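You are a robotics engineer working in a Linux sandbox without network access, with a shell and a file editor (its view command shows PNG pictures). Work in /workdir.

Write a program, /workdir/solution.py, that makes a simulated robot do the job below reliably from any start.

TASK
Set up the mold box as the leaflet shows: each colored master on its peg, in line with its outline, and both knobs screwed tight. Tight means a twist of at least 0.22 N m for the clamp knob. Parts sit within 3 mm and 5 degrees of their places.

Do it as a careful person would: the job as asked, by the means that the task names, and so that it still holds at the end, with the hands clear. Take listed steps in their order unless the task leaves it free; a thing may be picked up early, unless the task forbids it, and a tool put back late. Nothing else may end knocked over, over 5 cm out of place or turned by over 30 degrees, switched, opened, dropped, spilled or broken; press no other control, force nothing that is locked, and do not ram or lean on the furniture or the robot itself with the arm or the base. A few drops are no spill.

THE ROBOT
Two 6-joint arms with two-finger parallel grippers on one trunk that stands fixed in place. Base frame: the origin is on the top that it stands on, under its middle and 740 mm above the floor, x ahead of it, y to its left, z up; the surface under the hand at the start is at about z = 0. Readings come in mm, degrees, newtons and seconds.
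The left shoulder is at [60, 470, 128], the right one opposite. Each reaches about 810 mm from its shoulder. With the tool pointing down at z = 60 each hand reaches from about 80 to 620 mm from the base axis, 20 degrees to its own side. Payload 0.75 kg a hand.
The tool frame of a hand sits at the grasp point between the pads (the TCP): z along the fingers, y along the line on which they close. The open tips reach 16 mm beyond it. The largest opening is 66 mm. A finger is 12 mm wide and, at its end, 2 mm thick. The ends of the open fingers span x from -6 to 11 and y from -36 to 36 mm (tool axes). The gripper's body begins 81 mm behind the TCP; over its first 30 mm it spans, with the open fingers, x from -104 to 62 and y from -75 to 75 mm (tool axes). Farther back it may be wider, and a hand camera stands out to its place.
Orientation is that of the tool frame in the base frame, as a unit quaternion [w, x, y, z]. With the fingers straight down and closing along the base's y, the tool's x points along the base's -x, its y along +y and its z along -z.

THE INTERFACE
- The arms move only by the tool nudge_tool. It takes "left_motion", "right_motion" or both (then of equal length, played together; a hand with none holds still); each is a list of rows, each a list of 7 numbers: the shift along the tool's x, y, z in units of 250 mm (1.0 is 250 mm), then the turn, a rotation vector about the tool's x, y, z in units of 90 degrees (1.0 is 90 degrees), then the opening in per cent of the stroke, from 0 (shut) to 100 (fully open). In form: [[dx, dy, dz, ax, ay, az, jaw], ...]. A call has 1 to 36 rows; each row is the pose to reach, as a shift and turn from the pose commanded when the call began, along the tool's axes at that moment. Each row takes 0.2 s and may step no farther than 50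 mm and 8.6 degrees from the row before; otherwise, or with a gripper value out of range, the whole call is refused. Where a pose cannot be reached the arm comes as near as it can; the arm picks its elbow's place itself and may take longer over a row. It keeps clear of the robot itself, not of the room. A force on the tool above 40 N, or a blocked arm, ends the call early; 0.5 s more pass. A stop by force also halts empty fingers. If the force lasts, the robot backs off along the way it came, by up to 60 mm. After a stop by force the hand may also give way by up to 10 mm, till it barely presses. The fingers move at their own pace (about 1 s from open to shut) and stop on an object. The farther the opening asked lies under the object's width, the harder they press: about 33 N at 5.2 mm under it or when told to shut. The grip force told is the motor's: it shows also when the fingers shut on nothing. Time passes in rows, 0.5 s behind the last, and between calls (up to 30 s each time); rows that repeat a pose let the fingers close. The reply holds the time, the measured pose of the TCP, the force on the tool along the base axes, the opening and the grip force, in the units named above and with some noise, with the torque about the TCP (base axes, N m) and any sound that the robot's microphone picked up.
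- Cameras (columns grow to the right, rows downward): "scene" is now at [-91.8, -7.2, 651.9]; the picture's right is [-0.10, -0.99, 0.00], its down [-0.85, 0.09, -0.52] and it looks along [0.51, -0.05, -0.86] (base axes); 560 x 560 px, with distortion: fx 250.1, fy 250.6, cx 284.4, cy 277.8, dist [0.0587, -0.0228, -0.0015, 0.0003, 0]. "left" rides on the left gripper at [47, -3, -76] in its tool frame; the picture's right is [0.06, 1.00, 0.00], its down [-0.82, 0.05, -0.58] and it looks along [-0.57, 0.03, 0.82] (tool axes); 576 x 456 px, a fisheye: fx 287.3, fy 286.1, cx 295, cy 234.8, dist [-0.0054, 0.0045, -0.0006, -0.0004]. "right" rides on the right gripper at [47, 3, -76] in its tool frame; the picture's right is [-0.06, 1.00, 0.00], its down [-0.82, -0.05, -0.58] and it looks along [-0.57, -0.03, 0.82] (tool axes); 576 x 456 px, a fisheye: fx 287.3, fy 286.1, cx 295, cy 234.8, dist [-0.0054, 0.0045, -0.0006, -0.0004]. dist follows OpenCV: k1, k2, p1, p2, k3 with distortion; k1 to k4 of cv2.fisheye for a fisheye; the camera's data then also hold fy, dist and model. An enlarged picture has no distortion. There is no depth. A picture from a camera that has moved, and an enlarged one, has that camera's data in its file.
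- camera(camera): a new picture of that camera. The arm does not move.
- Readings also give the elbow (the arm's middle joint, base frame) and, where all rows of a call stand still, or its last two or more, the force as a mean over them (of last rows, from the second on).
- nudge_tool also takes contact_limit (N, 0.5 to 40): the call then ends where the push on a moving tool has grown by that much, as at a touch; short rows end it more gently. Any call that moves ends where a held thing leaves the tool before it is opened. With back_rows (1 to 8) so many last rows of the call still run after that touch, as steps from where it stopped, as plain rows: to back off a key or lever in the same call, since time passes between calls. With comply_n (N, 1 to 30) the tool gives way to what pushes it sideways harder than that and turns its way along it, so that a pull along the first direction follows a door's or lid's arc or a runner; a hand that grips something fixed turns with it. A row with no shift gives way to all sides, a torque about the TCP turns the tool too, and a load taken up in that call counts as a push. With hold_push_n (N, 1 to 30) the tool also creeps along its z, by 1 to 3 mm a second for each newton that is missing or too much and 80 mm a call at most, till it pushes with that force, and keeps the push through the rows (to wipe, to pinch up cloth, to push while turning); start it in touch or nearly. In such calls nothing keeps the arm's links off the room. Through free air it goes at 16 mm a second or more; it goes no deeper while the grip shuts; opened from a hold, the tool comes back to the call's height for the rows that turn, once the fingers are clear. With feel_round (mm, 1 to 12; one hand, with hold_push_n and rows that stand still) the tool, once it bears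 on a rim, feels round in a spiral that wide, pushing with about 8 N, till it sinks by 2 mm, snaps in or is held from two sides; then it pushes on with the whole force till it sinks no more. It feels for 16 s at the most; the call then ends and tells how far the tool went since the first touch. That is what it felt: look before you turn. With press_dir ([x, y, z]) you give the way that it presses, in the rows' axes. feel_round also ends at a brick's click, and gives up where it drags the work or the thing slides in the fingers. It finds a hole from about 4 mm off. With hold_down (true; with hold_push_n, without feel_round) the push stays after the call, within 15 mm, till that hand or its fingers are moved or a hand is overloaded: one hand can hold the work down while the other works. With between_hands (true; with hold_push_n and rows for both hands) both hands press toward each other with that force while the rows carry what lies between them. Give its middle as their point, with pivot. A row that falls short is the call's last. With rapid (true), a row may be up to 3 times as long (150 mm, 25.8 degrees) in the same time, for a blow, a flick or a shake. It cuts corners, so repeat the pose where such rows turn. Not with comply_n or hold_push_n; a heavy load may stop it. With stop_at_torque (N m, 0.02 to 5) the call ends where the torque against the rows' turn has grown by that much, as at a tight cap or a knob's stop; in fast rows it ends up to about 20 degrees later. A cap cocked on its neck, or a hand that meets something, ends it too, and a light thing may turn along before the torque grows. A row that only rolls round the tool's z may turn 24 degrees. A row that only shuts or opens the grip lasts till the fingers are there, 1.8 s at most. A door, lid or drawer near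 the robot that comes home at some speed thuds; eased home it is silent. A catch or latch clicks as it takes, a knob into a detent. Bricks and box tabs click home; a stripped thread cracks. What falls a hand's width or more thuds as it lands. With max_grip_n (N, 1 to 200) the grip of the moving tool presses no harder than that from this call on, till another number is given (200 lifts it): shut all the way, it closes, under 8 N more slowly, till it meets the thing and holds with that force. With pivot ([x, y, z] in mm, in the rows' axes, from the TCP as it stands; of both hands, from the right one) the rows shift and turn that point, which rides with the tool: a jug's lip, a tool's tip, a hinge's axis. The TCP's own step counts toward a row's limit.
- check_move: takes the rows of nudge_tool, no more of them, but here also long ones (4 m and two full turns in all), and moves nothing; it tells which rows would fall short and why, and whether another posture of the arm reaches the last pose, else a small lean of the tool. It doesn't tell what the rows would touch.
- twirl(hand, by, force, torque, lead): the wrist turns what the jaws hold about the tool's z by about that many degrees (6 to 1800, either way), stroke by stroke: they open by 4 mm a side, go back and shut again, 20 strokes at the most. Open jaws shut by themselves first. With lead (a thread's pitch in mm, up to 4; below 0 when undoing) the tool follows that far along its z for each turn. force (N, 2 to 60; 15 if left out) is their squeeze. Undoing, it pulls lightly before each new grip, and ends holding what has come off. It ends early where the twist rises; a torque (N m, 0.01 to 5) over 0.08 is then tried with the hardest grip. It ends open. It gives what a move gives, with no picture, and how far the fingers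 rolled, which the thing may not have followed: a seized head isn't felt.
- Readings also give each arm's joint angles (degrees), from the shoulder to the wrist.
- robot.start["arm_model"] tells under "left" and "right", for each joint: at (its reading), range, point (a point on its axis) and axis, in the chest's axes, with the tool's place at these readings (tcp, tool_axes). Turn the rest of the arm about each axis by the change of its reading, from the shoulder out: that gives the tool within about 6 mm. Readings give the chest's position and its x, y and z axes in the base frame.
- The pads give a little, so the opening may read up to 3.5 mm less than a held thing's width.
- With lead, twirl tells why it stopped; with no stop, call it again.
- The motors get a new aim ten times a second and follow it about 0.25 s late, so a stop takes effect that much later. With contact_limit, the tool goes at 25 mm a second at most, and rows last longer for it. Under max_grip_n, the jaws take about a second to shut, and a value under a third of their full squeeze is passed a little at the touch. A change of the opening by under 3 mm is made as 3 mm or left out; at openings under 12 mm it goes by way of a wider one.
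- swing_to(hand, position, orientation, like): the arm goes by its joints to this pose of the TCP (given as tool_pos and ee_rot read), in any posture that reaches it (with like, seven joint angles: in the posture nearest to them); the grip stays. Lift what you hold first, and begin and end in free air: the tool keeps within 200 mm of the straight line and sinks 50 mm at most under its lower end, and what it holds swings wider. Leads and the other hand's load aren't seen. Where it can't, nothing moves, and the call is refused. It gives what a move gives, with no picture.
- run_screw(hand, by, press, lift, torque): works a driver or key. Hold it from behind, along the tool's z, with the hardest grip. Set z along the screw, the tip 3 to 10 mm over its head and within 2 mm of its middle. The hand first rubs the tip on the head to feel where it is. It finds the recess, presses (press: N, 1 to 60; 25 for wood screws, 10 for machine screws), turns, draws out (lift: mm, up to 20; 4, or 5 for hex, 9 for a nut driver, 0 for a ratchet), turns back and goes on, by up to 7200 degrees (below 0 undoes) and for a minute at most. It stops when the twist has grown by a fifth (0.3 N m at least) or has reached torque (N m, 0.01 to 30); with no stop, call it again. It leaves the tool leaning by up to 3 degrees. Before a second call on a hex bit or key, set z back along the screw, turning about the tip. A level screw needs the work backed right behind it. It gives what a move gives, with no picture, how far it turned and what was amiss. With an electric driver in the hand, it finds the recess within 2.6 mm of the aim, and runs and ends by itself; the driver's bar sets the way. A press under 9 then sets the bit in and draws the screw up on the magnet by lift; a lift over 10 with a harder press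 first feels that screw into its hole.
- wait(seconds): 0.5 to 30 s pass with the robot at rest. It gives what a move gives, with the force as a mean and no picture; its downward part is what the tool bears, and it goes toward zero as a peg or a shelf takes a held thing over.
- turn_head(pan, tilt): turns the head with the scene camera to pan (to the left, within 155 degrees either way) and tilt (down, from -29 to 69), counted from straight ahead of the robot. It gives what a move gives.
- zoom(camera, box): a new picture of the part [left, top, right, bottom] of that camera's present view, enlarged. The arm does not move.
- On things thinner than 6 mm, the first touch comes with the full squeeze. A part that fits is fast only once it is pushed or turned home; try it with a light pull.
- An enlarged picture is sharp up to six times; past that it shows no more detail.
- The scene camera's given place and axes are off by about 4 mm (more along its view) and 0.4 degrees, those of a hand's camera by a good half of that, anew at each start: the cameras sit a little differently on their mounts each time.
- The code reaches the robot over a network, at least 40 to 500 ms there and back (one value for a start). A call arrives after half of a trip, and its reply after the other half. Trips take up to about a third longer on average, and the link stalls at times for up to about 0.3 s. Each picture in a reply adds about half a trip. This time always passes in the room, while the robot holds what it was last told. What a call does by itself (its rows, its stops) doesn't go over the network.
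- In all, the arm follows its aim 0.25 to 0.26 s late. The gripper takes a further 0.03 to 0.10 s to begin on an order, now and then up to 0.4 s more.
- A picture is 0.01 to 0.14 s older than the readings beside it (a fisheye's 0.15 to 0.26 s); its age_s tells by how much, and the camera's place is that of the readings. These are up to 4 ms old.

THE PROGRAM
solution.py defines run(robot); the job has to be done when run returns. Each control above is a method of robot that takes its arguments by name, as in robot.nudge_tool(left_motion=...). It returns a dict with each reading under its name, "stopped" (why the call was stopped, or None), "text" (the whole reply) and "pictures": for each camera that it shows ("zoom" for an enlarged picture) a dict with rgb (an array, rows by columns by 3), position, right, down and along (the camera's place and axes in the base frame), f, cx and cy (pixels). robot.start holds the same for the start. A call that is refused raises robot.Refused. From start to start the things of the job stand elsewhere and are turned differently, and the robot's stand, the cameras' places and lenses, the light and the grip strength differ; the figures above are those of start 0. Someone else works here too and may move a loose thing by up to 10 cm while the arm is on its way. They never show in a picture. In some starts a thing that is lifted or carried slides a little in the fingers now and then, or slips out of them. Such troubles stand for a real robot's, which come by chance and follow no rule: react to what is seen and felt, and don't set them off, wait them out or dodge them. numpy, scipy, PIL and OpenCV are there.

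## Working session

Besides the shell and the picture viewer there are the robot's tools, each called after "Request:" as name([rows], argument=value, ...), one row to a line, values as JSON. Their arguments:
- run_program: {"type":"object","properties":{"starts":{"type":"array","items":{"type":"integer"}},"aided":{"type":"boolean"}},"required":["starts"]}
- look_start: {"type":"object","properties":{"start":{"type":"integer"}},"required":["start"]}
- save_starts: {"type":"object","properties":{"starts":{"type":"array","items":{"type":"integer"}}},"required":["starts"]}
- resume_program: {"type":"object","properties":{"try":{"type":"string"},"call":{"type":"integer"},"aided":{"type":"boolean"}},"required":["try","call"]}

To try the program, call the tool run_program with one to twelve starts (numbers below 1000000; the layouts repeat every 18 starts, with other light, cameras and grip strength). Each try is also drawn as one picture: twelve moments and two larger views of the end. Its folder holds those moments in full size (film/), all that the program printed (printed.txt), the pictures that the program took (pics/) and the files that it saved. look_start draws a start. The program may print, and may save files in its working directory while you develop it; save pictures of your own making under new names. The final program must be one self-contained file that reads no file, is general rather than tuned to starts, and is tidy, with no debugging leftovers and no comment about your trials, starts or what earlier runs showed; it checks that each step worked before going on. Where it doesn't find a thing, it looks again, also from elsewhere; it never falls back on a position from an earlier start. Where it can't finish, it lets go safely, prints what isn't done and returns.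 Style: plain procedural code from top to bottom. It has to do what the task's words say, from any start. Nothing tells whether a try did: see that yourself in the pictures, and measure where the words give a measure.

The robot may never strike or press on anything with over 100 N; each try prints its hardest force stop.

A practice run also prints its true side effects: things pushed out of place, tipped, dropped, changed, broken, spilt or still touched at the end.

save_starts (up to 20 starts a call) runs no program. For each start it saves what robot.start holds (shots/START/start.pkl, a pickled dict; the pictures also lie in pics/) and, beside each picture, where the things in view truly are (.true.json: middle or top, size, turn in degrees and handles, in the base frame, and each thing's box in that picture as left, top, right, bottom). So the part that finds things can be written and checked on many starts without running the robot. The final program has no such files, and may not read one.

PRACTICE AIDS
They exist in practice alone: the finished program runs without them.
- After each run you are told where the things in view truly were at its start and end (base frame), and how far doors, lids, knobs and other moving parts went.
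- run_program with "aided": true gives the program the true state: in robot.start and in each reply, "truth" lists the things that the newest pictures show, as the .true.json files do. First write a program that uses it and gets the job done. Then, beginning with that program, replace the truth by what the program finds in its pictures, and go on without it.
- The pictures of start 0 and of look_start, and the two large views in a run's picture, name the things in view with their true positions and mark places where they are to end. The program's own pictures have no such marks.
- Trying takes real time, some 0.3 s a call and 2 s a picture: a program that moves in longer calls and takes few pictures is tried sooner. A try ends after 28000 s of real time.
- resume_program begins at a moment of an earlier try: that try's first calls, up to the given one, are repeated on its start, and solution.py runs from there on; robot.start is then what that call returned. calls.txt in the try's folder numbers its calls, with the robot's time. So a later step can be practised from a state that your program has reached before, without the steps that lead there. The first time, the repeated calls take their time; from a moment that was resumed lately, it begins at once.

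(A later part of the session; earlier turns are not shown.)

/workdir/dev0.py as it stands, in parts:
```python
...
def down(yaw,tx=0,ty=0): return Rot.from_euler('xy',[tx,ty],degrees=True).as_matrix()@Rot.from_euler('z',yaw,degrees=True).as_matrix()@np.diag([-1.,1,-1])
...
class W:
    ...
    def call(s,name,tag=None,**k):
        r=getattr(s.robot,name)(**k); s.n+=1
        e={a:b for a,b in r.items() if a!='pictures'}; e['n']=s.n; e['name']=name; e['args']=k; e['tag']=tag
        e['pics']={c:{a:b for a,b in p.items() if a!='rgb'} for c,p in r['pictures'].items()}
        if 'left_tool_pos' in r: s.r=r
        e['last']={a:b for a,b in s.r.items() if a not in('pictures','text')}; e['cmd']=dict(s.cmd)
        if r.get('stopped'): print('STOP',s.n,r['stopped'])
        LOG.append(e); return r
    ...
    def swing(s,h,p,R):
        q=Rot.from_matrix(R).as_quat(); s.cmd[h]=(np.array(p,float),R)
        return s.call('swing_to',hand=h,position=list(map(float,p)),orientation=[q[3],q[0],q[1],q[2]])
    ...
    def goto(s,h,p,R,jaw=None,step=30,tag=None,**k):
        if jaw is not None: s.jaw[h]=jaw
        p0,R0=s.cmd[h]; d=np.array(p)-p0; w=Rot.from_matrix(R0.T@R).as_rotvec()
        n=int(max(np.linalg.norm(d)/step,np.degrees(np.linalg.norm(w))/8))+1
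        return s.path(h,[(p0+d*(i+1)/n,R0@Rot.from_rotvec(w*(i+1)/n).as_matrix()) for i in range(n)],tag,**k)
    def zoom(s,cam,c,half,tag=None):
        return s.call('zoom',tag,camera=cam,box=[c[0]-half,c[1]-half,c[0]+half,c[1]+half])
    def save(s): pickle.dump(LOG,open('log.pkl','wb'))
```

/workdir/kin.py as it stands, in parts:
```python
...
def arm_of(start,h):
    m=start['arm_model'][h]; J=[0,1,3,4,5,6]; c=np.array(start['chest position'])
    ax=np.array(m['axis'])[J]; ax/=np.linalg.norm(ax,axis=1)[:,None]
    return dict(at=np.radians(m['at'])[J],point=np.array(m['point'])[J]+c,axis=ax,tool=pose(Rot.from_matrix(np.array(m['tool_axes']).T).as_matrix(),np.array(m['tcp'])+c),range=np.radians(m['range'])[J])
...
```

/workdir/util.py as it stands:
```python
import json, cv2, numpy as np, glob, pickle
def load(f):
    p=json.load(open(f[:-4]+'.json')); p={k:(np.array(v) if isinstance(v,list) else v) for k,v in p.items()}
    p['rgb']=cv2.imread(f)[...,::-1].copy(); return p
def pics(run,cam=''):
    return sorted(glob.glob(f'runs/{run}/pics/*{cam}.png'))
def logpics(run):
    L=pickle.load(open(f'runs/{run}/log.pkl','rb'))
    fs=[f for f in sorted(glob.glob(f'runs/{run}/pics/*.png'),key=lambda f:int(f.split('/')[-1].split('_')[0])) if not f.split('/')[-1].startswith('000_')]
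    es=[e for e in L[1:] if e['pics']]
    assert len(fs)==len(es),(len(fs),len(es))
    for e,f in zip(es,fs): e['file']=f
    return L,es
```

View /workdir/pics/c.png

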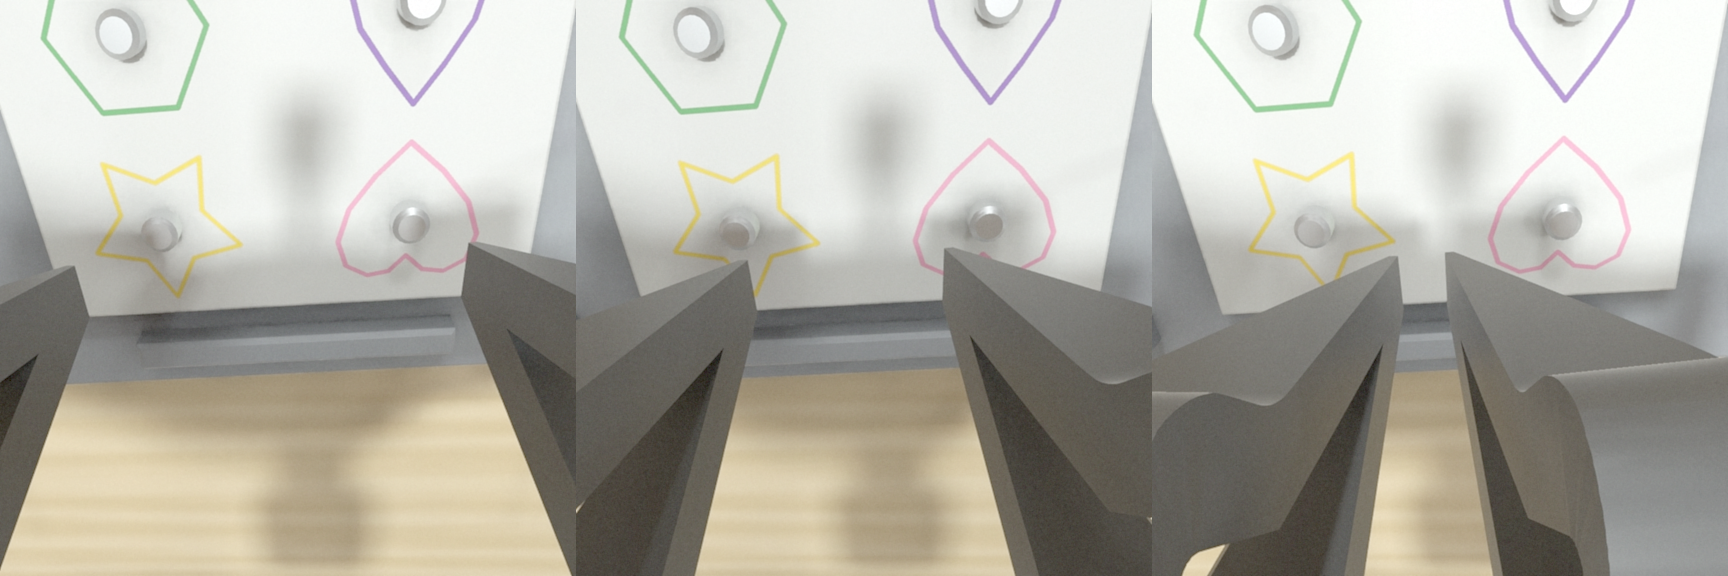

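```bash
mkdir -p /workdir/src; cd /workdir; cat > src/a_head.py <<'E'
import cv2
import numpy as np
from scipy.ndimage import gaussian_filter1d
from scipy.spatial import ConvexHull
from scipy.spatial.transform import Rotation


# ---------------------------------------------------------------- poses (4 x 4, mm)

def pose(R=None, p=(0, 0, 0)):
    T = np.eye(4)
    T[:3, 3] = p
    if R is not None:
        T[:3, :3] = R
    return T


def turn(vector):
    return Rotation.from_rotvec(vector).as_matrix()


def turn_of(R):
    return Rotation.from_matrix(R[:3, :3]).as_rotvec()


def flat(x=0.0, y=0.0, z=0.0, yaw=0.0):
    return pose(turn([0, 0, np.radians(yaw)]), (x, y, z))


def inv(T):
    return pose(T[:3, :3].T, -T[:3, :3].T @ T[:3, 3])


def moved(T, points):
    return np.asarray(points, float) @ T[:3, :3].T + T[:3, 3]


def yaw_of(T):
    return np.degrees(np.arctan2(T[1, 0], T[0, 0]))


def tilt_of(T):
    return np.degrees(np.arccos(np.clip(T[2, 2], -1, 1)))


def wrap(angle, period=360.0):
    return (angle + period / 2) % period - period / 2


def gap(T, goal):
    """Shift and turn (base axes, about T's origin) that take T to the goal."""
    return np.r_[goal[:3, 3] - T[:3, 3], turn_of(goal[:3, :3] @ T[:3, :3].T)]


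def stepped(T, step):
    return pose(turn(step[3:]) @ T[:3, :3], T[:3, 3] + step[:3])


def length(v):
    return float(np.linalg.norm(v))


def unit(v):
    return v / (np.linalg.norm(v, axis=-1, keepdims=True) + 1e-12)

E
cat > src/b_shapes.py <<'E'

# ---------------------------------------------------------------- shapes of the things

COLOURS = {
    "table": (190, 165, 115), "plate": (115, 122, 128), "floor": (205, 208, 200),
    "long wall": (210, 210, 203), "short wall": (50, 100, 195), "frame": (210, 110, 30),
    "wood": (75, 52, 40), "knob": (50, 50, 52), "heart": (215, 115, 150), "star": (205, 170, 30),
    "drop": (100, 55, 150), "hexagon": (45, 125, 55), "unknown": (np.nan,) * 3,
}


def ring(radius, n, start=0.0):
    a = np.radians(start + np.arange(n) * 360 / n)
    return np.c_[np.cos(a), np.sin(a)] * np.reshape(radius, (-1, 1))


def rectangle(x0, x1, y0, y1):
    return np.array([(x0, y0), (x1, y0), (x1, y1), (x0, y1)], float)


def mirrored(half):
    """A closed outline from its right half, listed from the bottom to the top."""
    half = np.array(half, float)
    return np.vstack([half, half[-2:0:-1] * (-1, 1)])


def at_height(outline, z):
    return np.c_[outline, np.full(len(outline), float(z))]


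def new_body():
    return {"solids": [], "edges": [], "inks": []}


def add_solid(body, points, colour):
    planes = np.unique(ConvexHull(points).equations.round(5), axis=0)
    body["solids"].append((planes, np.array(COLOURS[colour], float), np.array(points, float)))


def add_block(body, outline, z0, z1, colour):
    add_solid(body, np.vstack([at_height(outline, z0), at_height(outline, z1)]), colour)


def add_edges(body, starts, ends, ink="unknown"):
    """Edges to fit; with an ink they are printed lines."""
    body["edges"] += list(zip(starts, ends))
    body["inks"] += [COLOURS[ink]] * len(starts)


def add_loop(body, points, ink="unknown"):
    add_edges(body, points, np.roll(points, -1, axis=0), ink)


def add_prism_edges(body, one, other):
    add_loop(body, one)
    add_loop(body, other)
    add_edges(body, one, other)

E
cat > src/c_vision.py <<'E'

# ---------------------------------------------------------------- pictures and edge fitting

TONE = np.array([[0.29, 0.29, 0.29], [0.71, -0.71, 0.0], [0.41, 0.41, -0.82]])


def camera_pose(picture):
    axes = np.c_[picture["right"], picture["down"], picture["along"]]
    return pose(Rotation.from_matrix(axes).as_matrix(), picture["position"])


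def make_view(picture, at, cover=()):
    """A picture with its camera's pose; cover lists (body, pose) of what hides things in it alone."""
    return dict(picture, at=at, image=picture["rgb"].astype(np.float32), cover=list(cover))


def project(view, points):
    x, y, z = np.moveaxis(moved(inv(view["at"]), points), -1, 0)
    k = view.get("dist", np.zeros(5))
    if view.get("model") == "fisheye":
        r = np.hypot(x, y) + 1e-9
        a = np.arctan2(r, z)
        s = a * (1 + k[0] * a ** 2 + k[1] * a ** 4 + k[2] * a ** 6 + k[3] * a ** 8) / r
        x, y = x * s, y * s
    else:
        x, y = x / np.maximum(z, 1), y / np.maximum(z, 1)
        r2 = np.minimum(x * x + y * y, 3)
        s = 1 + k[0] * r2 + k[1] * r2 ** 2 + k[4] * r2 ** 3
        x, y = (x * s + 2 * k[2] * x * y + k[3] * (r2 + 2 * x * x),
                y * s + k[2] * (r2 + 2 * y * y) + 2 * k[3] * x * y)
    return np.stack([view["f"] * x + view["cx"], view.get("fy", view["f"]) * y + view["cy"]], -1)


def on_level(view, pixel, z, near=(250, 0)):
    """The point at height z that a pixel shows."""
    p = np.array([near[0], near[1], z], float)
    for _ in range(25):
        here, dx, dy = project(view, p + np.array([(0, 0, 0), (1, 0, 0), (0, 1, 0)]))
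        p[:2] += np.clip(np.linalg.lstsq(np.c_[dx - here, dy - here], pixel - here, rcond=None)[0], -150, 150)
    return p


def cast(origin, targets, bodies):
    """For rays through the targets: how far along they first hit a body, and the colour expected there."""
    rays = targets - origin
    reach = np.full(len(rays), np.inf)
    colour = np.tile(np.array(COLOURS["table"], float), (len(rays), 1))
    for body, T in bodies:
        start, ways = moved(inv(T), origin), rays @ T[:3, :3]
        for planes, paint, _ in body["solids"]:
            slope = ways @ planes[:, :3].T
            t = -(planes[:, :3] @ start + planes[:, 3]) / np.where(np.abs(slope) < 1e-9, 1e-9, slope)
            entry = np.where(slope < 0, t, -np.inf)
            enter, leave = entry.max(1), np.where(slope >= 0, t, np.inf).min(1)
            hit = (enter < leave) & (enter > 0) & (enter < reach)
            upward = (planes[:, :3] @ T[2, :3])[entry[hit].argmax(1)]
            reach[hit] = enter[hit]
            colour[hit] = paint * (0.62 + 0.38 * np.clip(upward, 0, 1))[:, None]
    return reach, colour


def edge_points(view, body, T, others, spacing=5.0):
    """Points on the body's edges that this view should show, with the colours on their two sides."""
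    ends = np.array(body["edges"])
    seen = project(view, moved(T, ends))
    size = np.linalg.norm(seen[:, 1] - seen[:, 0], axis=1)
    count = np.where(size < 4, 0, np.clip(size // spacing, 1, 60)).astype(int)
    edge = np.repeat(np.arange(len(ends)), count)
    part = (np.arange(len(edge)) - np.repeat(np.cumsum(count) - count, count) + 0.5) / count[edge]
    way = ends[edge, 1] - ends[edge, 0]
    local = ends[edge, 0] + way * part[:, None]
    point, way, eye = moved(T, local), unit(way @ T[:3, :3].T), view["at"][:3, 3]
    far = np.linalg.norm(point - eye, axis=1)
    aside = unit(np.cross(point - eye, way)) * (far / view["f"])[:, None]
    pixel = project(view, point)
    along = unit(project(view, point + 0.1 * way) - pixel)
    normal = np.c_[-along[:, 1], along[:, 0]]
    aside /= np.sum((project(view, point + aside) - pixel) * normal, axis=1, keepdims=True) + 1e-9
    rows, columns = view["image"].shape[:2]
    keep = (pixel > 4).all(1) & (pixel < (columns - 5, rows - 5)).all(1)
    if view.get("model") == "fisheye":
        keep &= np.hypot(pixel[:, 0] - view["cx"], pixel[:, 1] - view["cy"]) < 0.52 * columns
    rays = np.concatenate([point + aside * k for k in (0, -1.0, -3.2, 1.0, 3.2)])
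    reach, colour = cast(eye, rays, [(body, T)] + list(others) + view["cover"])
    colour = colour.reshape(5, -1, 3)
    ink = np.array(body["inks"], float)[edge]
    printed = ~np.isnan(ink[:, 0])
    low, high = np.where(printed[:, None], ink, colour[1]), colour[3]
    with np.errstate(invalid="ignore"):
        keep &= (1 - reach[:len(edge)]) * far < 0.4
        keep &= (np.abs(colour[1] - colour[2]).max(1) < 12) & (np.abs(colour[3] - colour[4]).max(1) < 12)
        keep &= np.linalg.norm(np.log((high + 15) / (low + 15)) @ TONE.T, axis=1) > 0.1
    found = dict(edge=edge, part=part, local=local, pixel=pixel, normal=normal, low=low, high=high, printed=printed)
    return {name: values[keep] for name, values in found.items()}


def colours_at(image, pixels):
    pixels = pixels.astype(np.float32)
    return cv2.remap(image, pixels[..., 0], pixels[..., 1], cv2.INTER_LINEAR, borderMode=cv2.BORDER_REPLICATE)


def likeness(points, low, high):
    """0 to 1: how well the colours seen on the two sides (points by trials) match the expected ones."""
    seen_low, seen_high = np.log(low + 15) @ TONE.T, np.log(high + 15) @ TONE.T
    want_low, want_high = (np.log(points[side] + 15)[:, None] @ TONE.T for side in ("low", "high"))
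    seen, want = seen_high - seen_low, want_high - want_low
    strength = np.clip(np.sum(seen * want, -1) / np.sum(want * want, -1) / 0.55, 0, 1)
    agreement = np.clip(np.sum(unit(seen) * unit(want), -1), 0, 1) ** 2
    off = 0
    for seen, want in ((seen_low, want_low), (seen_high, want_high)):
        colourful = np.linalg.norm(want[..., 1:], axis=-1)
        off = off + np.sum((seen - want)[..., 1:] ** 2, -1) / (0.3 + 0.45 * colourful) ** 2
        off = off + (np.maximum(np.abs(seen[..., 0] - want[..., 0] + 0.1) - 0.55, 0) / 0.25) ** 2
    return strength * agreement * np.exp(-off / 2)


def best_shift(view, points, reach, rolls=(0,)):
    """Slides (and rolls) the expected edges over the picture; gives their pixels where they match best."""
    some = {name: values[::max(1, len(values) // 200)] for name, values in points.items()}
    image = cv2.GaussianBlur(view["image"], (0, 0), 1.2)
    steps = np.arange(-(reach // 2.5), reach // 2.5 + 1) * 2.5
    shifts = np.stack(np.meshgrid(steps, steps), -1).reshape(-1, 2)
    middle, side = some["pixel"].mean(0), 3.5 * some["normal"][:, None]
    printed, best = some["printed"][:, None, None], (-1, None)
    for roll in rolls:
        R = flat(yaw=roll)[:2, :2].T
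        tried = ((some["pixel"] - middle) @ R + middle)[:, None] + shifts
        before, on, after = (colours_at(image, tried + side * k) for k in (-1, 0, 1))
        score = likeness(some, np.where(printed, on, before), np.where(printed, (before + after) / 2, after)).mean(0)
        score *= 1 - 0.1 * np.sum(shifts ** 2, 1) / reach ** 2
        if score.max() > best[0]:
            best = (score.max(), (points["pixel"] - middle) @ R + middle + shifts[score.argmax()])
    return best[1]


def find_edges(view, points, reach):
    """Across each expected edge: the places of the edges in the picture, and how like the expected one each is."""
    t = np.arange(-reach - 4, reach + 5.0)
    normal = points["normal"][:, None]
    line = points["pixel"][:, None] + t[:, None] * normal
    along = normal[..., ::-1] * (1, -1)
    profile = sum(colours_at(view["image"], line + along * k) for k in (-1.3, 0, 1.3)) / 3
    sharp, soft = (gaussian_filter1d(profile, s, axis=1, mode="nearest") for s in (0.6, 1.2))
    printed = points["printed"][:, None, None]

    def by(values, k):
        return np.roll(values, -k, axis=1)

    low = np.where(printed, sharp, by(sharp, -2))
    high = np.where(printed, (by(sharp, -4) + by(sharp, 4)) / 2, by(sharp, 2))
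    change = np.where(printed, (by(soft, -3) + by(soft, 3)) / 2 - soft, by(sharp, 1) - by(sharp, -1))
    way = unit((points["high"] - points["low"]) @ TONE.T) @ TONE
    answer = np.sum(change * way[:, None], -1)
    before, after = by(answer, -1), by(answer, 1)
    peak = (answer > before) & (answer >= after) & (answer > 2) & (np.abs(t) <= reach)
    place = t + np.clip((after - before) / np.maximum(2 * (2 * answer - before - after), 1e-6), -0.5, 0.5)
    return place, np.where(peak, likeness(points, low, high), 0)


def edge_slopes(view, points, T):
    """How far each point lies across its edge from where it was expected, and how the pose changes that."""
    point = moved(T, points["local"])
    pixel = project(view, point)
    slope = np.stack([np.sum((project(view, point + d) - pixel) * points["normal"], 1) / 0.05
                      for d in np.eye(3) * 0.05], 1)
    return np.sum((pixel - points["pixel"]) * points["normal"], 1), np.c_[slope, np.cross(point - T[:3, 3], slope)]


def belief(shift, angle):
    """Information matrix for a pose known to so many mm and degrees (one value, or one for each axis)."""
    return np.diag(1 / np.r_[np.ones(3) * shift, np.ones(3) * np.radians(angle)] ** 2)


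def fit(views, body, guess, known, others=(), reach=7, search=0, rolls=(0,)):
    """Fits the body's pose to the edges in the views, from a guess with the information matrix known.

    Gives the pose, the share of the expected edge points that were found, their number and the information."""
    T, share, number, information = guess, 0.0, 0, known
    if search:
        points = edge_points(views[0], body, T, others)
        if len(points["edge"]) < 12:
            return {"at": T, "share": 0.0, "number": 0, "known": known}
        points["pixel"] = best_shift(views[0], points, search, rolls)
        for _ in range(4):
            off, slopes = edge_slopes(views[0], points, T)
            T = stepped(T, np.linalg.solve(slopes.T @ slopes / 9 + known, known @ gap(T, guess) - slopes.T @ off / 9))
    for span, widths in ((reach, np.geomspace(reach / 2, 1.2, 5)), (3, (1.5, 1.0, 0.8, 0.8))):
        seen = [(view, edge_points(view, body, T, others)) for view in views]
        seen = [(view, points, *find_edges(view, points, span)) for view, points in seen if len(points["edge"])]
        for width in widths:
            information, pull, number, expected = known.copy(), known @ gap(T, guess), 0, 1e-9
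            for view, points, place, like in seen:
                off, slopes = edge_slopes(view, points, T)
                miss = place - off[:, None]
                weight = like * np.exp(-(miss / width) ** 2 / 2)
                pick = np.arange(len(off)), weight.argmax(1)
                weighted = slopes.T * weight[pick] / max(width, 1.0) ** 2
                information += weighted @ slopes
                pull += weighted @ miss[pick]
                number += int(np.sum((like[pick] > 0.2) & (np.abs(miss[pick]) < 1.3)))
                expected += len(off)
            T, share = stepped(T, np.linalg.solve(information, pull)), number / expected
    return {"at": T, "share": share, "number": number, "known": information}

E
cat > geo.py <<'E'
exec(open('src/a_head.py').read()+open('src/b_shapes.py').read()+open('src/c_vision.py').read())
from util import *
np.set_printoptions(precision=2,suppress=True,linewidth=200)
def overlay(view,items,others=(),scale=1,allpts=False):
    im=cv2.resize(view['rgb'],None,fx=scale,fy=scale,interpolation=cv2.INTER_CUBIC)
    for k,(body,T) in enumerate(items):
        pts=edge_points(view,body,T,list(others)+[x for j,x in enumerate(items) if j!=k])
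        if not len(pts['edge']): continue
        place,like=find_edges(view,pts,3); ok=((like>.2)&(abs(place)<1.3)).any(1)
        for p,o in zip(pts['pixel'],ok): cv2.circle(im,tuple(np.round(((p+.5)*scale-.5)*16).astype(int)),16,(0,255,0) if o else (255,0,0),-1,cv2.LINE_AA,4)
    return im
def tile(ims,cols,out):
    H=max(i.shape[0] for i in ims); W=max(i.shape[1] for i in ims); M=np.zeros(((len(ims)+cols-1)//cols*H,cols*W,3),'u1')
    for k,i in enumerate(ims): M[k//cols*H:k//cols*H+i.shape[0],k%cols*W:k%cols*W+i.shape[1]]=i
    cv2.imwrite(out,M[...,::-1])
def bundle(build,P,free,obs,known=None,rounds=3):
    """obs: list of [view,T,others]; optimises P[free] and poses."""
    known=belief(1e3,1e3) if known is None else known
    for rnd in range(rounds):
        B=build(P); E0=np.array(B['edges']); dE=[]
        for n in free:
            Q=dict(P); Q[n]+=1e-2; dE.append((np.array(build(Q)['edges'])-E0)/1e-2)
        dE=np.array(dE); H=np.eye(len(free))/2**2; g=np.zeros(len(free)); rs=[]
        for o in obs:
            view,T,others=o; o[1]=T=fit([view],B,T,known,others,reach=4)['at']
            pts=edge_points(view,B,T,others); place,like=find_edges(view,pts,5)
            wd=2.0 if rnd<rounds-2 else 1.0
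            w=like*np.exp(-(place/wd)**2/2); k=np.arange(len(w)),w.argmax(1); r=place[k]; w=w[k]
            _,J=edge_slopes(view,pts,T)
            d=dE[:,pts['edge'],0]*(1-pts['part'])[:,None]+dE[:,pts['edge'],1]*pts['part'][:,None]
            A=np.einsum('pnk,nk->np',d@T[:3,:3].T,J[:,:3])
            JJ=np.linalg.inv(J.T*w@J+known); AJ=A.T*w@J
            H+=A.T*w@A-AJ@JJ@AJ.T; g+=A.T*w@r-AJ@JJ@(J.T*w@r); rs.append(np.sqrt((w*r*r).sum()/w.sum()))
        d=np.linalg.solve(H,g)
        for n,x in zip(free,d): P[n]+=x
    sd=np.sqrt(np.diag(np.linalg.inv(H)))
    print('rms px',np.mean(rs).round(2),' '.join(f'{n}={P[n]:.2f}({s:.2f})' for n,s in zip(free,sd)))
    return P
def plate_of(P):
    b=new_body()
    o=rectangle(-P['L'],P['L'],-P['W'],P['W']); add_block(b,o,0,10,'plate'); add_prism_edges(b,at_height(o,0),at_height(o,10))
    o=rectangle(-P['l'],P['l'],-P['w'],P['w']); add_block(b,o,10,P['z'],'floor'); add_loop(b,at_height(o,P['z'])); add_loop(b,at_height(o,10))
    for s in (1,-1):
        pr=np.array([(P['r0'],10),(P['r0'],P['rz0']),(P['r1'],P['rz1']),(P['r2'],P['rz1']),(P['r2'],10)])*(s,1)
        one,two=np.c_[np.full(5,-P['rl']),pr],np.c_[np.full(5,P['rl']),pr]; add_solid(b,np.vstack([one,two]),'plate'); add_prism_edges(b,one,two)
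        for t in (1,-1):
            pr=np.array([(P['s0'],10),(P['s0'],P['sz0']),(P['s1'],P['sz1']),(P['s2'],P['sz1']),(P['s2'],10)])*(t,1)
            one,two=(np.c_[pr[:,0],np.full(5,s*P[k]),pr[:,1]] for k in('sy0','sy1')); add_solid(b,np.vstack([one,two]),'plate'); add_prism_edges(b,one,two)
        add_block(b,ring(3.3,8)+(s*102.5,0),10,75,'unknown')
    O={'heart':mirrored([(P[f'hx{i}'],P[f'hy{i}']) for i in range(8)])+(P['hX'],0),
       'drop':mirrored([(P[f'dx{i}'],P[f'dy{i}']) for i in range(6)])+(P['dX'],0),
       'star':ring([P['sR'],P['sr']]*5,10,90)+(P['sX'],P['sY']),'hexagon':ring(P['xR'],6)+(P['xX'],P['xY'])}
    for n,o in O.items(): add_loop(b,at_height(o,P['z']+P['ink']),n)
    for c in ((-34.5,24.5),(34.5,23),(-34.5,-27),(34.5,-24.5)): add_block(b,ring(5.3,8)+c,16,24,'unknown')
    return b
PP=dict(L=125.,W=80.,l=70.3,w=50.2,z=16.,ink=0.,r0=59.,rz0=16.,r1=61.,rz1=19.,r2=67.,rl=50.,s0=96.,sz0=16.,s1=98.,sz1=19.,s2=104.,sy0=50.,sy1=59.,hX=-34.5,dX=-34.5,sR=22.4,sr=12.5,sX=34.3,sY=22.9,xR=19.75,xX=34.3,xY=-24.6)
for i,(x,y) in enumerate([(401,332),(438,297),(469,263),(480,227),(471,196),(446,183),(419,186),(401,206)]): PP[f'hx{i}']=(x-401)/4.025; PP[f'hy{i}']=(351-y)/4.025
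for i,(x,y) in enumerate([(401,525),(432,519),(455,497),(463,467),(455,436),(401,369)]): PP[f'dx{i}']=(x-401)/4.025; PP[f'dy{i}']=(351-y)/4.025
E
cat > t5.py <<'E'
from geo import *
import time
B=plate_of(PP); obs=[]; ims=[]
for f in ['003_start0/pics/007_zoom']+['004_start0/pics/'+n for n in '005_right 006_zoom 009_right 010_zoom 014_right 015_zoom 019_right 020_zoom'.split()]:
    p=load(f'runs/{f}.png'); v=make_view(p,camera_pose(p)); t=time.time()
    r=fit([v],B,flat(241,4.6,0,-90),belief(15,5),search=45,rolls=(-4,0,4),reach=10); r=fit([v],B,r['at'],belief(15,5))
    print(f,r['share'],r['number'],gap(flat(241,4.6,0,-90),r['at'])*[1,1,1,57,57,57],time.time()-t); obs.append([v,r['at'],[]])
free=[k for k in PP if k not in('L','ink','hx0','hx7','dx0','dx5')]
bundle(plate_of,PP,free,obs,rounds=6)
B=plate_of(PP)
tile([overlay(v,[(B,T)]) for v,T,_ in [obs[i] for i in (0,1,4,6,7,8)]],3,'pics/c.png')
pickle.dump(PP,open('PP.pkl','wb'))
E
python3 t5.py
```

```text
003_start0/pics/007_zoom 0.8389639639630192 745 [-1.42  0.25  2.93  0.16 -0.06  0.19] 0.5769977569580078
004_start0/pics/005_right 0.6439522998285452 378 [-9.16 -9.9  -2.7  -0.45  1.51  0.28] 0.35773634910583496
004_start0/pics/006_zoom 0.6599576271179449 623 [-9.11 -9.93 -2.92 -0.67  1.1   0.57] 0.4010457992553711
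004_start0/pics/009_right 0.6870109546155133 439 [ -8.41 -11.07  -3.14  -0.57   1.46   0.56] 0.5171735286712646
004_start0/pics/010_zoom 0.5966386554615581 568 [ -8.03 -10.53  -2.89  -0.59   1.07   0.54] 0.5682673454284668
004_start0/pics/014_right 0.7319587628853403 426 [-5.31 -7.61 -3.43 -0.55  0.93  0.54] 0.4552741050720215
004_start0/pics/015_zoom 0.6388606307216288 628 [-5.31 -7.35 -3.14 -0.36  0.94  0.53] 0.4110550880432129
004_start0/pics/019_right 0.7261698440195388 419 [-11.48  -5.34  -3.4   -0.29   1.05   0.55] 0.45270252227783203
004_start0/pics/020_zoom 0.27367325702364864 263 [-11.52  12.91  -3.59  -0.72   0.86   0.62] 0.4219083786010742
rms px 0.29 W=79.78(0.04) l=69.86(0.05) w=49.83(0.04) z=16.28(0.08) r0=58.74(0.05) rz0=19.81(0.11) r1=60.83(2.00) rz1=18.59(0.29) r2=67.92(0.10) rl=50.02(0.10) s0=96.09(0.08) sz0=17.65(0.33) s1=96.81(0.36) sz1=18.74(0.31) s2=104.32(0.22) sy0=48.83(0.12) sy1=60.12(0.12) hX=-34.34(0.05) dX=-34.34(0.05) sR=22.02(0.15) sr=12.16(0.08) sX=34.06(0.06) sY=22.48(0.06) xR=19.56(0.03) xX=34.12(0.05) xY=-24.84(0.04) hy0=4.49(0.17) hx1=8.96(0.72) hy1=12.35(0.73) hx2=16.30(0.30) hy2=21.16(0.48) hx3=19.52(0.14) hy3=30.44(0.40) hx4=17.30(0.26) hy4=37.74(0.33) hx5=11.18(0.50) hy5=41.12(0.20) hx6=5.09(0.49) hy6=40.25(0.28) hy7=35.72(0.29) dy0=-43.33(0.13) dx1=7.15(0.30) dy1=-41.74(0.17) dx2=13.17(0.20) dy2=-36.34(0.28) dx3=15.26(0.10) dy3=-28.89(0.36) dx4=12.98(0.24) dy4=-20.98(0.38) dy5=-4.34(0.16)
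```

View /workdir/pics/c.png

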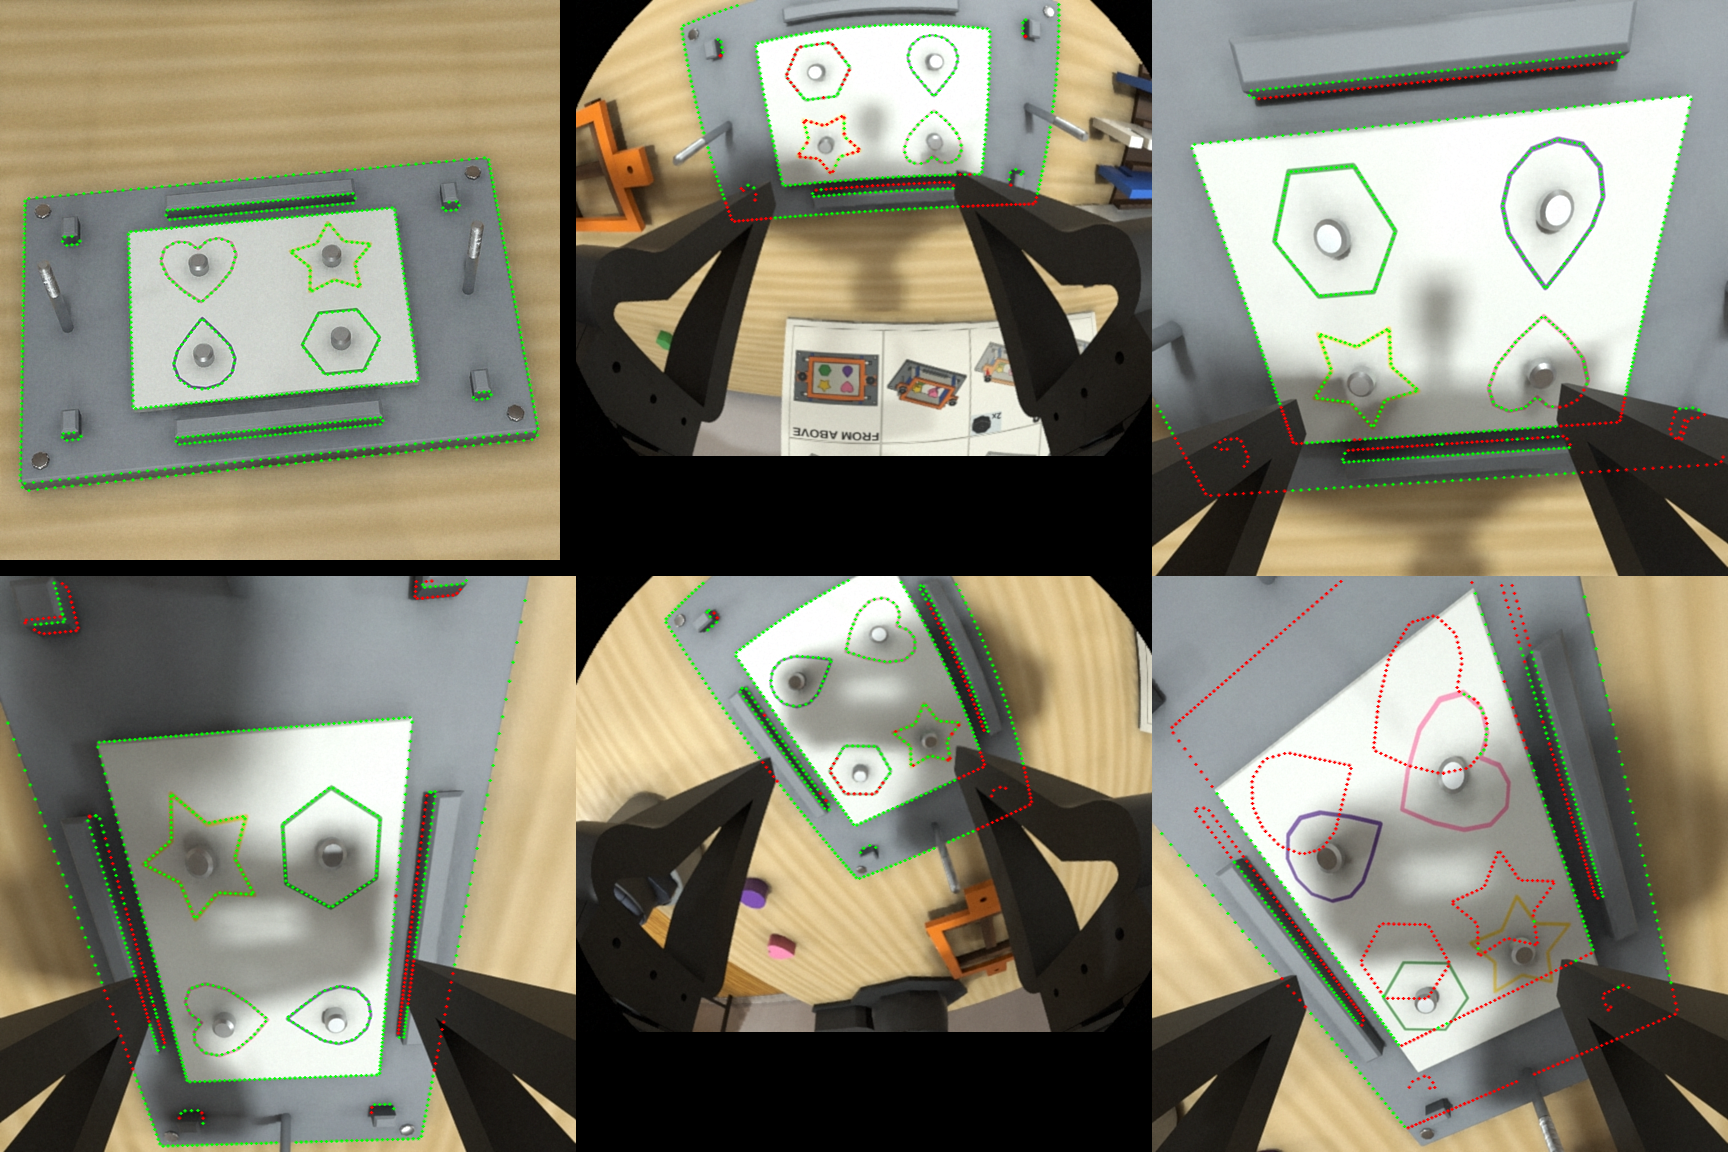

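```bash
cd /workdir; cat dev0.py - > solution.py <<'E'
def run(robot):
    w=W(robot); rng=np.random.default_rng(1)
    th=robot.start['truth']; print(th)
    w.swing('left',[300,400,240],down(0))
    w.swing('right',[300,-400,240],down(0))
    S=w.call('camera','scene',camera='scene')['pictures']['scene']
    def px(p,P):
        d=np.array(P)-p['position']; x,y,z=d@p['right'],d@p['down'],d@p['along']
        if p['model']=='fisheye':
            r=np.hypot(x,y); s=np.arctan2(r,z)/r
        else: s=(1+.05*(x*x+y*y)/z/z)/z
        return [p['cx']+p['f']*x*s,p['cy']+p['f']*y*s]
    w.zoom('scene',px(S,[250,0,20]),60,'plate')
    for t in th:
        if t['name'] in('wall rack','clamp frame'): w.zoom('scene',px(S,t['centre']),55,t['name'])
        if t['name']=='leaflet': w.zoom('scene',px(S,t['centre']),100,t['name'])
    def look(h,p,R,tag,at=None,half=70):
        w.goto(h,p,R); w.call('wait',seconds=.5); P=w.call('camera',tag,camera=h)['pictures'][h]
        if at is not None:
            c=np.clip(px(P,at),half,[576-half,456-half]); w.zoom(h,c,half,tag)
    for h,s in(('right',1),('left',-1)):
        w.goto(h,[250,0,220],down(0))
        for k,(x,y,z,yaw,tx,ty) in enumerate([(250,0,170,0,0,0),(250,0,115,0,0,0),(200,-60,120,-50,0,0),(300,0,120,-90,0,0),(250,60,120,-30,0,0),(230,-80,120,40,0,0),(230,40,115,90,0,0),(300,-40,115,140,0,0),(300,40,130,180,0,0),(280,-150,150,90,0,0),(160,0,150,0,0,-20),(250,-120,130,90,25,0),(140,-100,200,40,0,0),(250,-250,260,90,0,0),(400,-100,220,120,0,0),(250,0,260,0,0,0)]):
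            look(h,[x,y*s,z],down(yaw*s,tx*s,ty),'plate',[250,0,16] if k in(10,11) else None,110)
        for t in th:
            c=np.array(t['centre']); n=t['name']
            if (c[1]<0)!=(h=='right'): continue
            if 'master' in n or 'knob' in n:
                w.goto(h,[w.cmd[h][0][0],w.cmd[h][0][1],200],down(0)); w.goto(h,[c[0]-20,c[1],200],down(0))
                look(h,[c[0],c[1],75],down(0),n,c,75); look(h,[c[0],c[1],60],down(s*110),n,c,75)
            if n in('clamp frame','wall rack'):
                w.goto(h,[w.cmd[h][0][0],w.cmd[h][0][1],200],down(0)); w.goto(h,[c[0],c[1],200],down(0))
                look(h,c+[20,0,170],down(t['yaw']+90),n); look(h,c+[-70,0,110],down(t['yaw']+90,0,-15),n,c,150); look(h,c+[0,0,130],down(t['yaw']+90+s*90),n); look(h,c+[20,-s*90,90],down(t['yaw']+90+s*60),n)
        w.goto(h,[w.cmd[h][0][0],w.cmd[h][0][1],240],down(0)); w.goto(h,[300,-400*s,240],down(0))
    w.save()
E
```

```text
(no output)
```

Request:
run_program(starts=[2,4], aided=true)

```text
start 2: the program ran to its end; ended at 271 s after 203 calls; force stops 0; side effects: none; picture: runs/006_start2/film.png
truly, at the start (base frame, mm): heart master middle [333.0, -146.0, 9.0], turned 168.0 degrees; star master middle [470.0, -51.0, 9.0], turned 15.0 degrees; drop master middle [412.0, -242.0, 9.0], turned -107.0 degrees; hexagon master middle [482.0, -401.0, 9.0], turned -153.0 degrees; long wall middle [322.0, 314.0, 29.0], turned -109.0 degrees; short wall middle [282.0, 328.0, 29.0], turned -109.0 degrees; long wall middle [401.0, 287.0, 29.0], turned -109.0 degrees; short wall middle [361.0, 301.0, 29.0], turned -109.0 degrees; clamp frame middle [171.0, -251.0, 18.0], turned -59.0 degrees; clamp knob middle [476.0, 266.0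, 10.0], turned 42.0 degrees; clamp knob middle [149.0, 159.0, 10.0], turned -159.0 degrees; wall rack middle [341.0, 308.0, 9.0], turned -109.0 degrees; frame rest middle [171.0, -251.0, 7.0], turned -59.0 degrees; leaflet middle [633.0, 106.0, 133.0], turned -88.0 degrees
truly, at the end (base frame, mm): heart master middle [333.0, -146.0, 9.0], turned 168.0 degrees; star master middle [470.0, -51.0, 9.0], turned 15.0 degrees; drop master middle [412.0, -242.0, 9.0], turned -107.0 degrees; hexagon master middle [482.0, -401.0, 9.0], turned -153.0 degrees; long wall middle [322.0, 314.0, 29.0], turned -109.0 degrees; short wall middle [282.0, 328.0, 29.0], turned -109.0 degrees; long wall middle [401.0, 287.0, 29.0], turned -109.0 degrees; short wall middle [361.0, 301.0, 29.0], turned -109.0 degrees; clamp frame middle [171.0, -251.0, 18.0], turned -59.0 degrees; clamp knob middle [476.0, 266.0, 10.0], turned 42.0 degrees; clamp knob middle [149.0, 159.0, 10.0], turned -159.0 degrees; wall rack middle [341.0, 308.0, 9.0], turned -109.0 degrees; frame rest middle [171.0, -251.0, 7.0], turned -59.0 degrees
[{'name': 'heart master', 'centre': [333.0, -146.0, 9.0], 'size': [37.0, 35.0, 18.0], 'yaw': 168.0, 'tilt': 0, 'foot_top_z': [0.0, 18.0]}, {'name': 'star master', 'centre': [470.0, -51.0, 9.0], 'size': [40.0, 38.0, 18.0], 'yaw': 15.0, 'tilt': 0, 'foot_top_z': [0.0, 18.0]}, {'name': 'drop master', 'centre': [412.0, -242.0, 9.0], 'size': [29.0, 37.0, 18.0], 'yaw': -107.0, 'tilt': 0, 'foot_top_z': [0.0, 18.0]}, {'name': 'hexagon master', 'centre': [482.0, -401.0, 9.0], 'size': [37.0, 32.0, 18.0], 'yaw': -153.0, 'tilt': 0, 'foot_top_z': [0.0, 18.0]}, {'name': 'long wall', 'centre': [322.0, 314.0, 29.0], 'size': [190.0, 8.0, 45.0], 'yaw': -109.0, 'tilt': 0, 'foot_top_z':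 [6.0, 51.0]}, {'name': 'short wall', 'centre': [282.0, 328.0, 29.0], 'size': [150.0, 8.0, 45.0], 'yaw': -109.0, 'tilt': 0, 'foot_top_z': [6.0, 51.0]}, {'name': 'long wall', 'centre': [401.0, 287.0, 29.0], 'size': [190.0, 8.0, 45.0], 'yaw': -109.0, 'tilt': 0, 'foot_top_z': [6.0, 51.0]}, {'name': 'short wall', 'centre': [361.0, 301.0, 29.0], 'size': [150.0, 8.0, 45.0], 'yaw': -109.0, 'tilt': 0, 'foot_top_z': [6.0, 51.0]}, {'name': 'clamp frame', 'centre': [171.0, -251.0, 18.0], 'size': [239.0, 129.0, 8.0], 'yaw': -59.0, 'tilt': 0, 'foot_top_z': [14.0, 22.0]}, {'name': 'clamp knob', 'centre': [476.0, 266.0, 10.0], 'size': [34.0, 34.0, 19.0], 'yaw': 42.0, 'tilt': 0, 'foot_top_z': [0.0, 19.0]}, {'name': 'clamp knob', 'centre': [149.0, 159.0, 10.0], 'size': [34.0, 34.0, 19.0], 'yaw': -159.0, 'tilt': 0, 'foot_top_z': [0.0, 19.0]}, {'name': 'wall rack', 'centre': [341.0, 308.0, 9.0], 'size': [80.0, 162.0, 18.0], 'yaw': -109.0, 'tilt': 0, 'foot_top_z': [0.0, 18.0]}, {'name': 'frame rest', 'centre': [171.0, -251.0, 7.0], 'size': [124.0, 136.0, 14.0], 'yaw': -59.0, 'tilt': 0, 'foot_top_z': [0.0, 14.0]}, {'name': 'leaflet', 'centre': [633.0, 106.0, 133.0], 'size': [420.0, 193.0, 265.0], 'yaw': -88.0, 'tilt': 0, 'foot_top_z': [0.0, 265.0]}]

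start 4: the program ran to its end; ended at 260 s after 203 calls; force stops 0; side effects: none; picture: runs/006_start4/film.png
truly, at the start (base frame, mm): heart master middle [535.0, -350.0, 9.0], turned -23.0 degrees; star master middle [122.0, -43.0, 9.0], turned 47.0 degrees; drop master middle [457.0, -329.0, 9.0], turned -150.0 degrees; hexagon master middle [426.0, -91.0, 9.0], turned -160.0 degrees; long wall middle [342.0, 346.0, 29.0], turned -76.0 degrees; short wall middle [301.0, 336.0, 29.0], turned -76.0 degrees; long wall middle [423.0, 367.0, 29.0], turned -76.0 degrees; short wall middle [382.0, 357.0, 29.0], turned -76.0 degrees; clamp frame middle [201.0, -269.0, 18.0], turned -74.0 degrees; clamp knob middle [549.0, 355.0, 10.0], turned -93.0 degrees; clamp knob middle [437.0, 107.0, 10.0], turned -71.0 degrees; leaflet middle [593.0, 72.0, 133.0], turned -94.0 degrees; frame rest middle [201.0, -269.0, 7.0], turned -74.0 degrees; wall rack middle [362.0, 352.0, 9.0], turned -76.0 degrees
truly, at the end (base frame, mm): heart master middle [535.0, -350.0, 9.0], turned -23.0 degrees; star master middle [122.0, -43.0, 9.0], turned 47.0 degrees; drop master middle [457.0, -329.0, 9.0], turned -150.0 degrees; hexagon master middle [426.0, -91.0, 9.0], turned -160.0 degrees; long wall middle [342.0, 346.0, 29.0], turned -76.0 degrees; short wall middle [301.0, 336.0, 29.0], turned -76.0 degrees; long wall middle [423.0, 367.0, 29.0], turned -76.0 degrees; short wall middle [382.0, 357.0, 29.0], turned -76.0 degrees; clamp frame middle [201.0, -269.0, 18.0], turned -74.0 degrees; clamp knob middle [549.0, 355.0, 10.0], turned -93.0 degrees; clamp knob middle [400.0, 92.0, 10.0], turned -125.0 degrees; wall rack middle [362.0, 352.0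, 9.0], turned -76.0 degrees; frame rest middle [201.0, -269.0, 7.0], turned -74.0 degrees
[{'name': 'heart master', 'centre': [535.0, -350.0, 9.0], 'size': [37.0, 35.0, 18.0], 'yaw': -23.0, 'tilt': 0, 'foot_top_z': [0.0, 18.0]}, {'name': 'star master', 'centre': [122.0, -43.0, 9.0], 'size': [40.0, 38.0, 18.0], 'yaw': 47.0, 'tilt': 0, 'foot_top_z': [0.0, 18.0]}, {'name': 'drop master', 'centre': [457.0, -329.0, 9.0], 'size': [29.0, 37.0, 18.0], 'yaw': -150.0, 'tilt': 0, 'foot_top_z': [0.0, 18.0]}, {'name': 'hexagon master', 'centre': [426.0, -91.0, 9.0], 'size': [37.0, 32.0, 18.0], 'yaw': -160.0, 'tilt': 0, 'foot_top_z': [0.0, 18.0]}, {'name': 'long wall', 'centre': [342.0, 346.0, 29.0], 'size': [190.0, 8.0, 45.0], 'yaw': -76.0, 'tilt': 0, 'foot_top_z': [6.0, 51.0]}, {'name': 'short wall', 'centre': [301.0, 336.0, 29.0], 'size': [150.0, 8.0, 45.0], 'yaw': -76.0, 'tilt': 0, 'foot_top_z': [6.0, 51.0]}, {'name': 'long wall', 'centre': [423.0, 367.0, 29.0], 'size': [190.0, 8.0, 45.0], 'yaw': -76.0, 'tilt': 0, 'foot_top_z': [6.0, 51.0]}, {'name': 'short wall', 'centre': [382.0, 357.0, 29.0], 'size': [150.0, 8.0, 45.0], 'yaw': -76.0, 'tilt': 0, 'foot_top_z': [6.0, 51.0]}, {'name': 'clamp frame', 'centre': [201.0, -269.0, 18.0], 'size': [239.0, 129.0, 8.0], 'yaw': -74.0, 'tilt': 0, 'foot_top_z': [14.0, 22.0]}, {'name': 'clamp knob', 'centre': [549.0, 355.0, 10.0], 'size': [34.0, 34.0, 19.0], 'yaw': -93.0, 'tilt': 0, 'foot_top_z': [0.0, 19.0]}, {'name': 'clamp knob', 'centre': [437.0, 107.0, 10.0], 'size': [34.0, 34.0, 19.0], 'yaw': -71.0, 'tilt': 0, 'foot_top_z': [0.0, 19.0]}, {'name': 'leaflet', 'centre': [593.0, 72.0, 133.0], 'size': [420.0, 193.0, 265.0], 'yaw': -94.0, 'tilt': 0, 'foot_top_z': [0.0, 265.0]}, {'name': 'frame rest', 'centre': [201.0, -269.0, 7.0], 'size': [124.0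, 136.0, 14.0], 'yaw': -74.0, 'tilt': 0, 'foot_top_z': [0.0, 14.0]}, {'name': 'wall rack', 'centre': [362.0, 352.0, 9.0], 'size': [80.0, 162.0, 18.0], 'yaw': -76.0, 'tilt': 0, 'foot_top_z': [0.0, 18.0]}]
```

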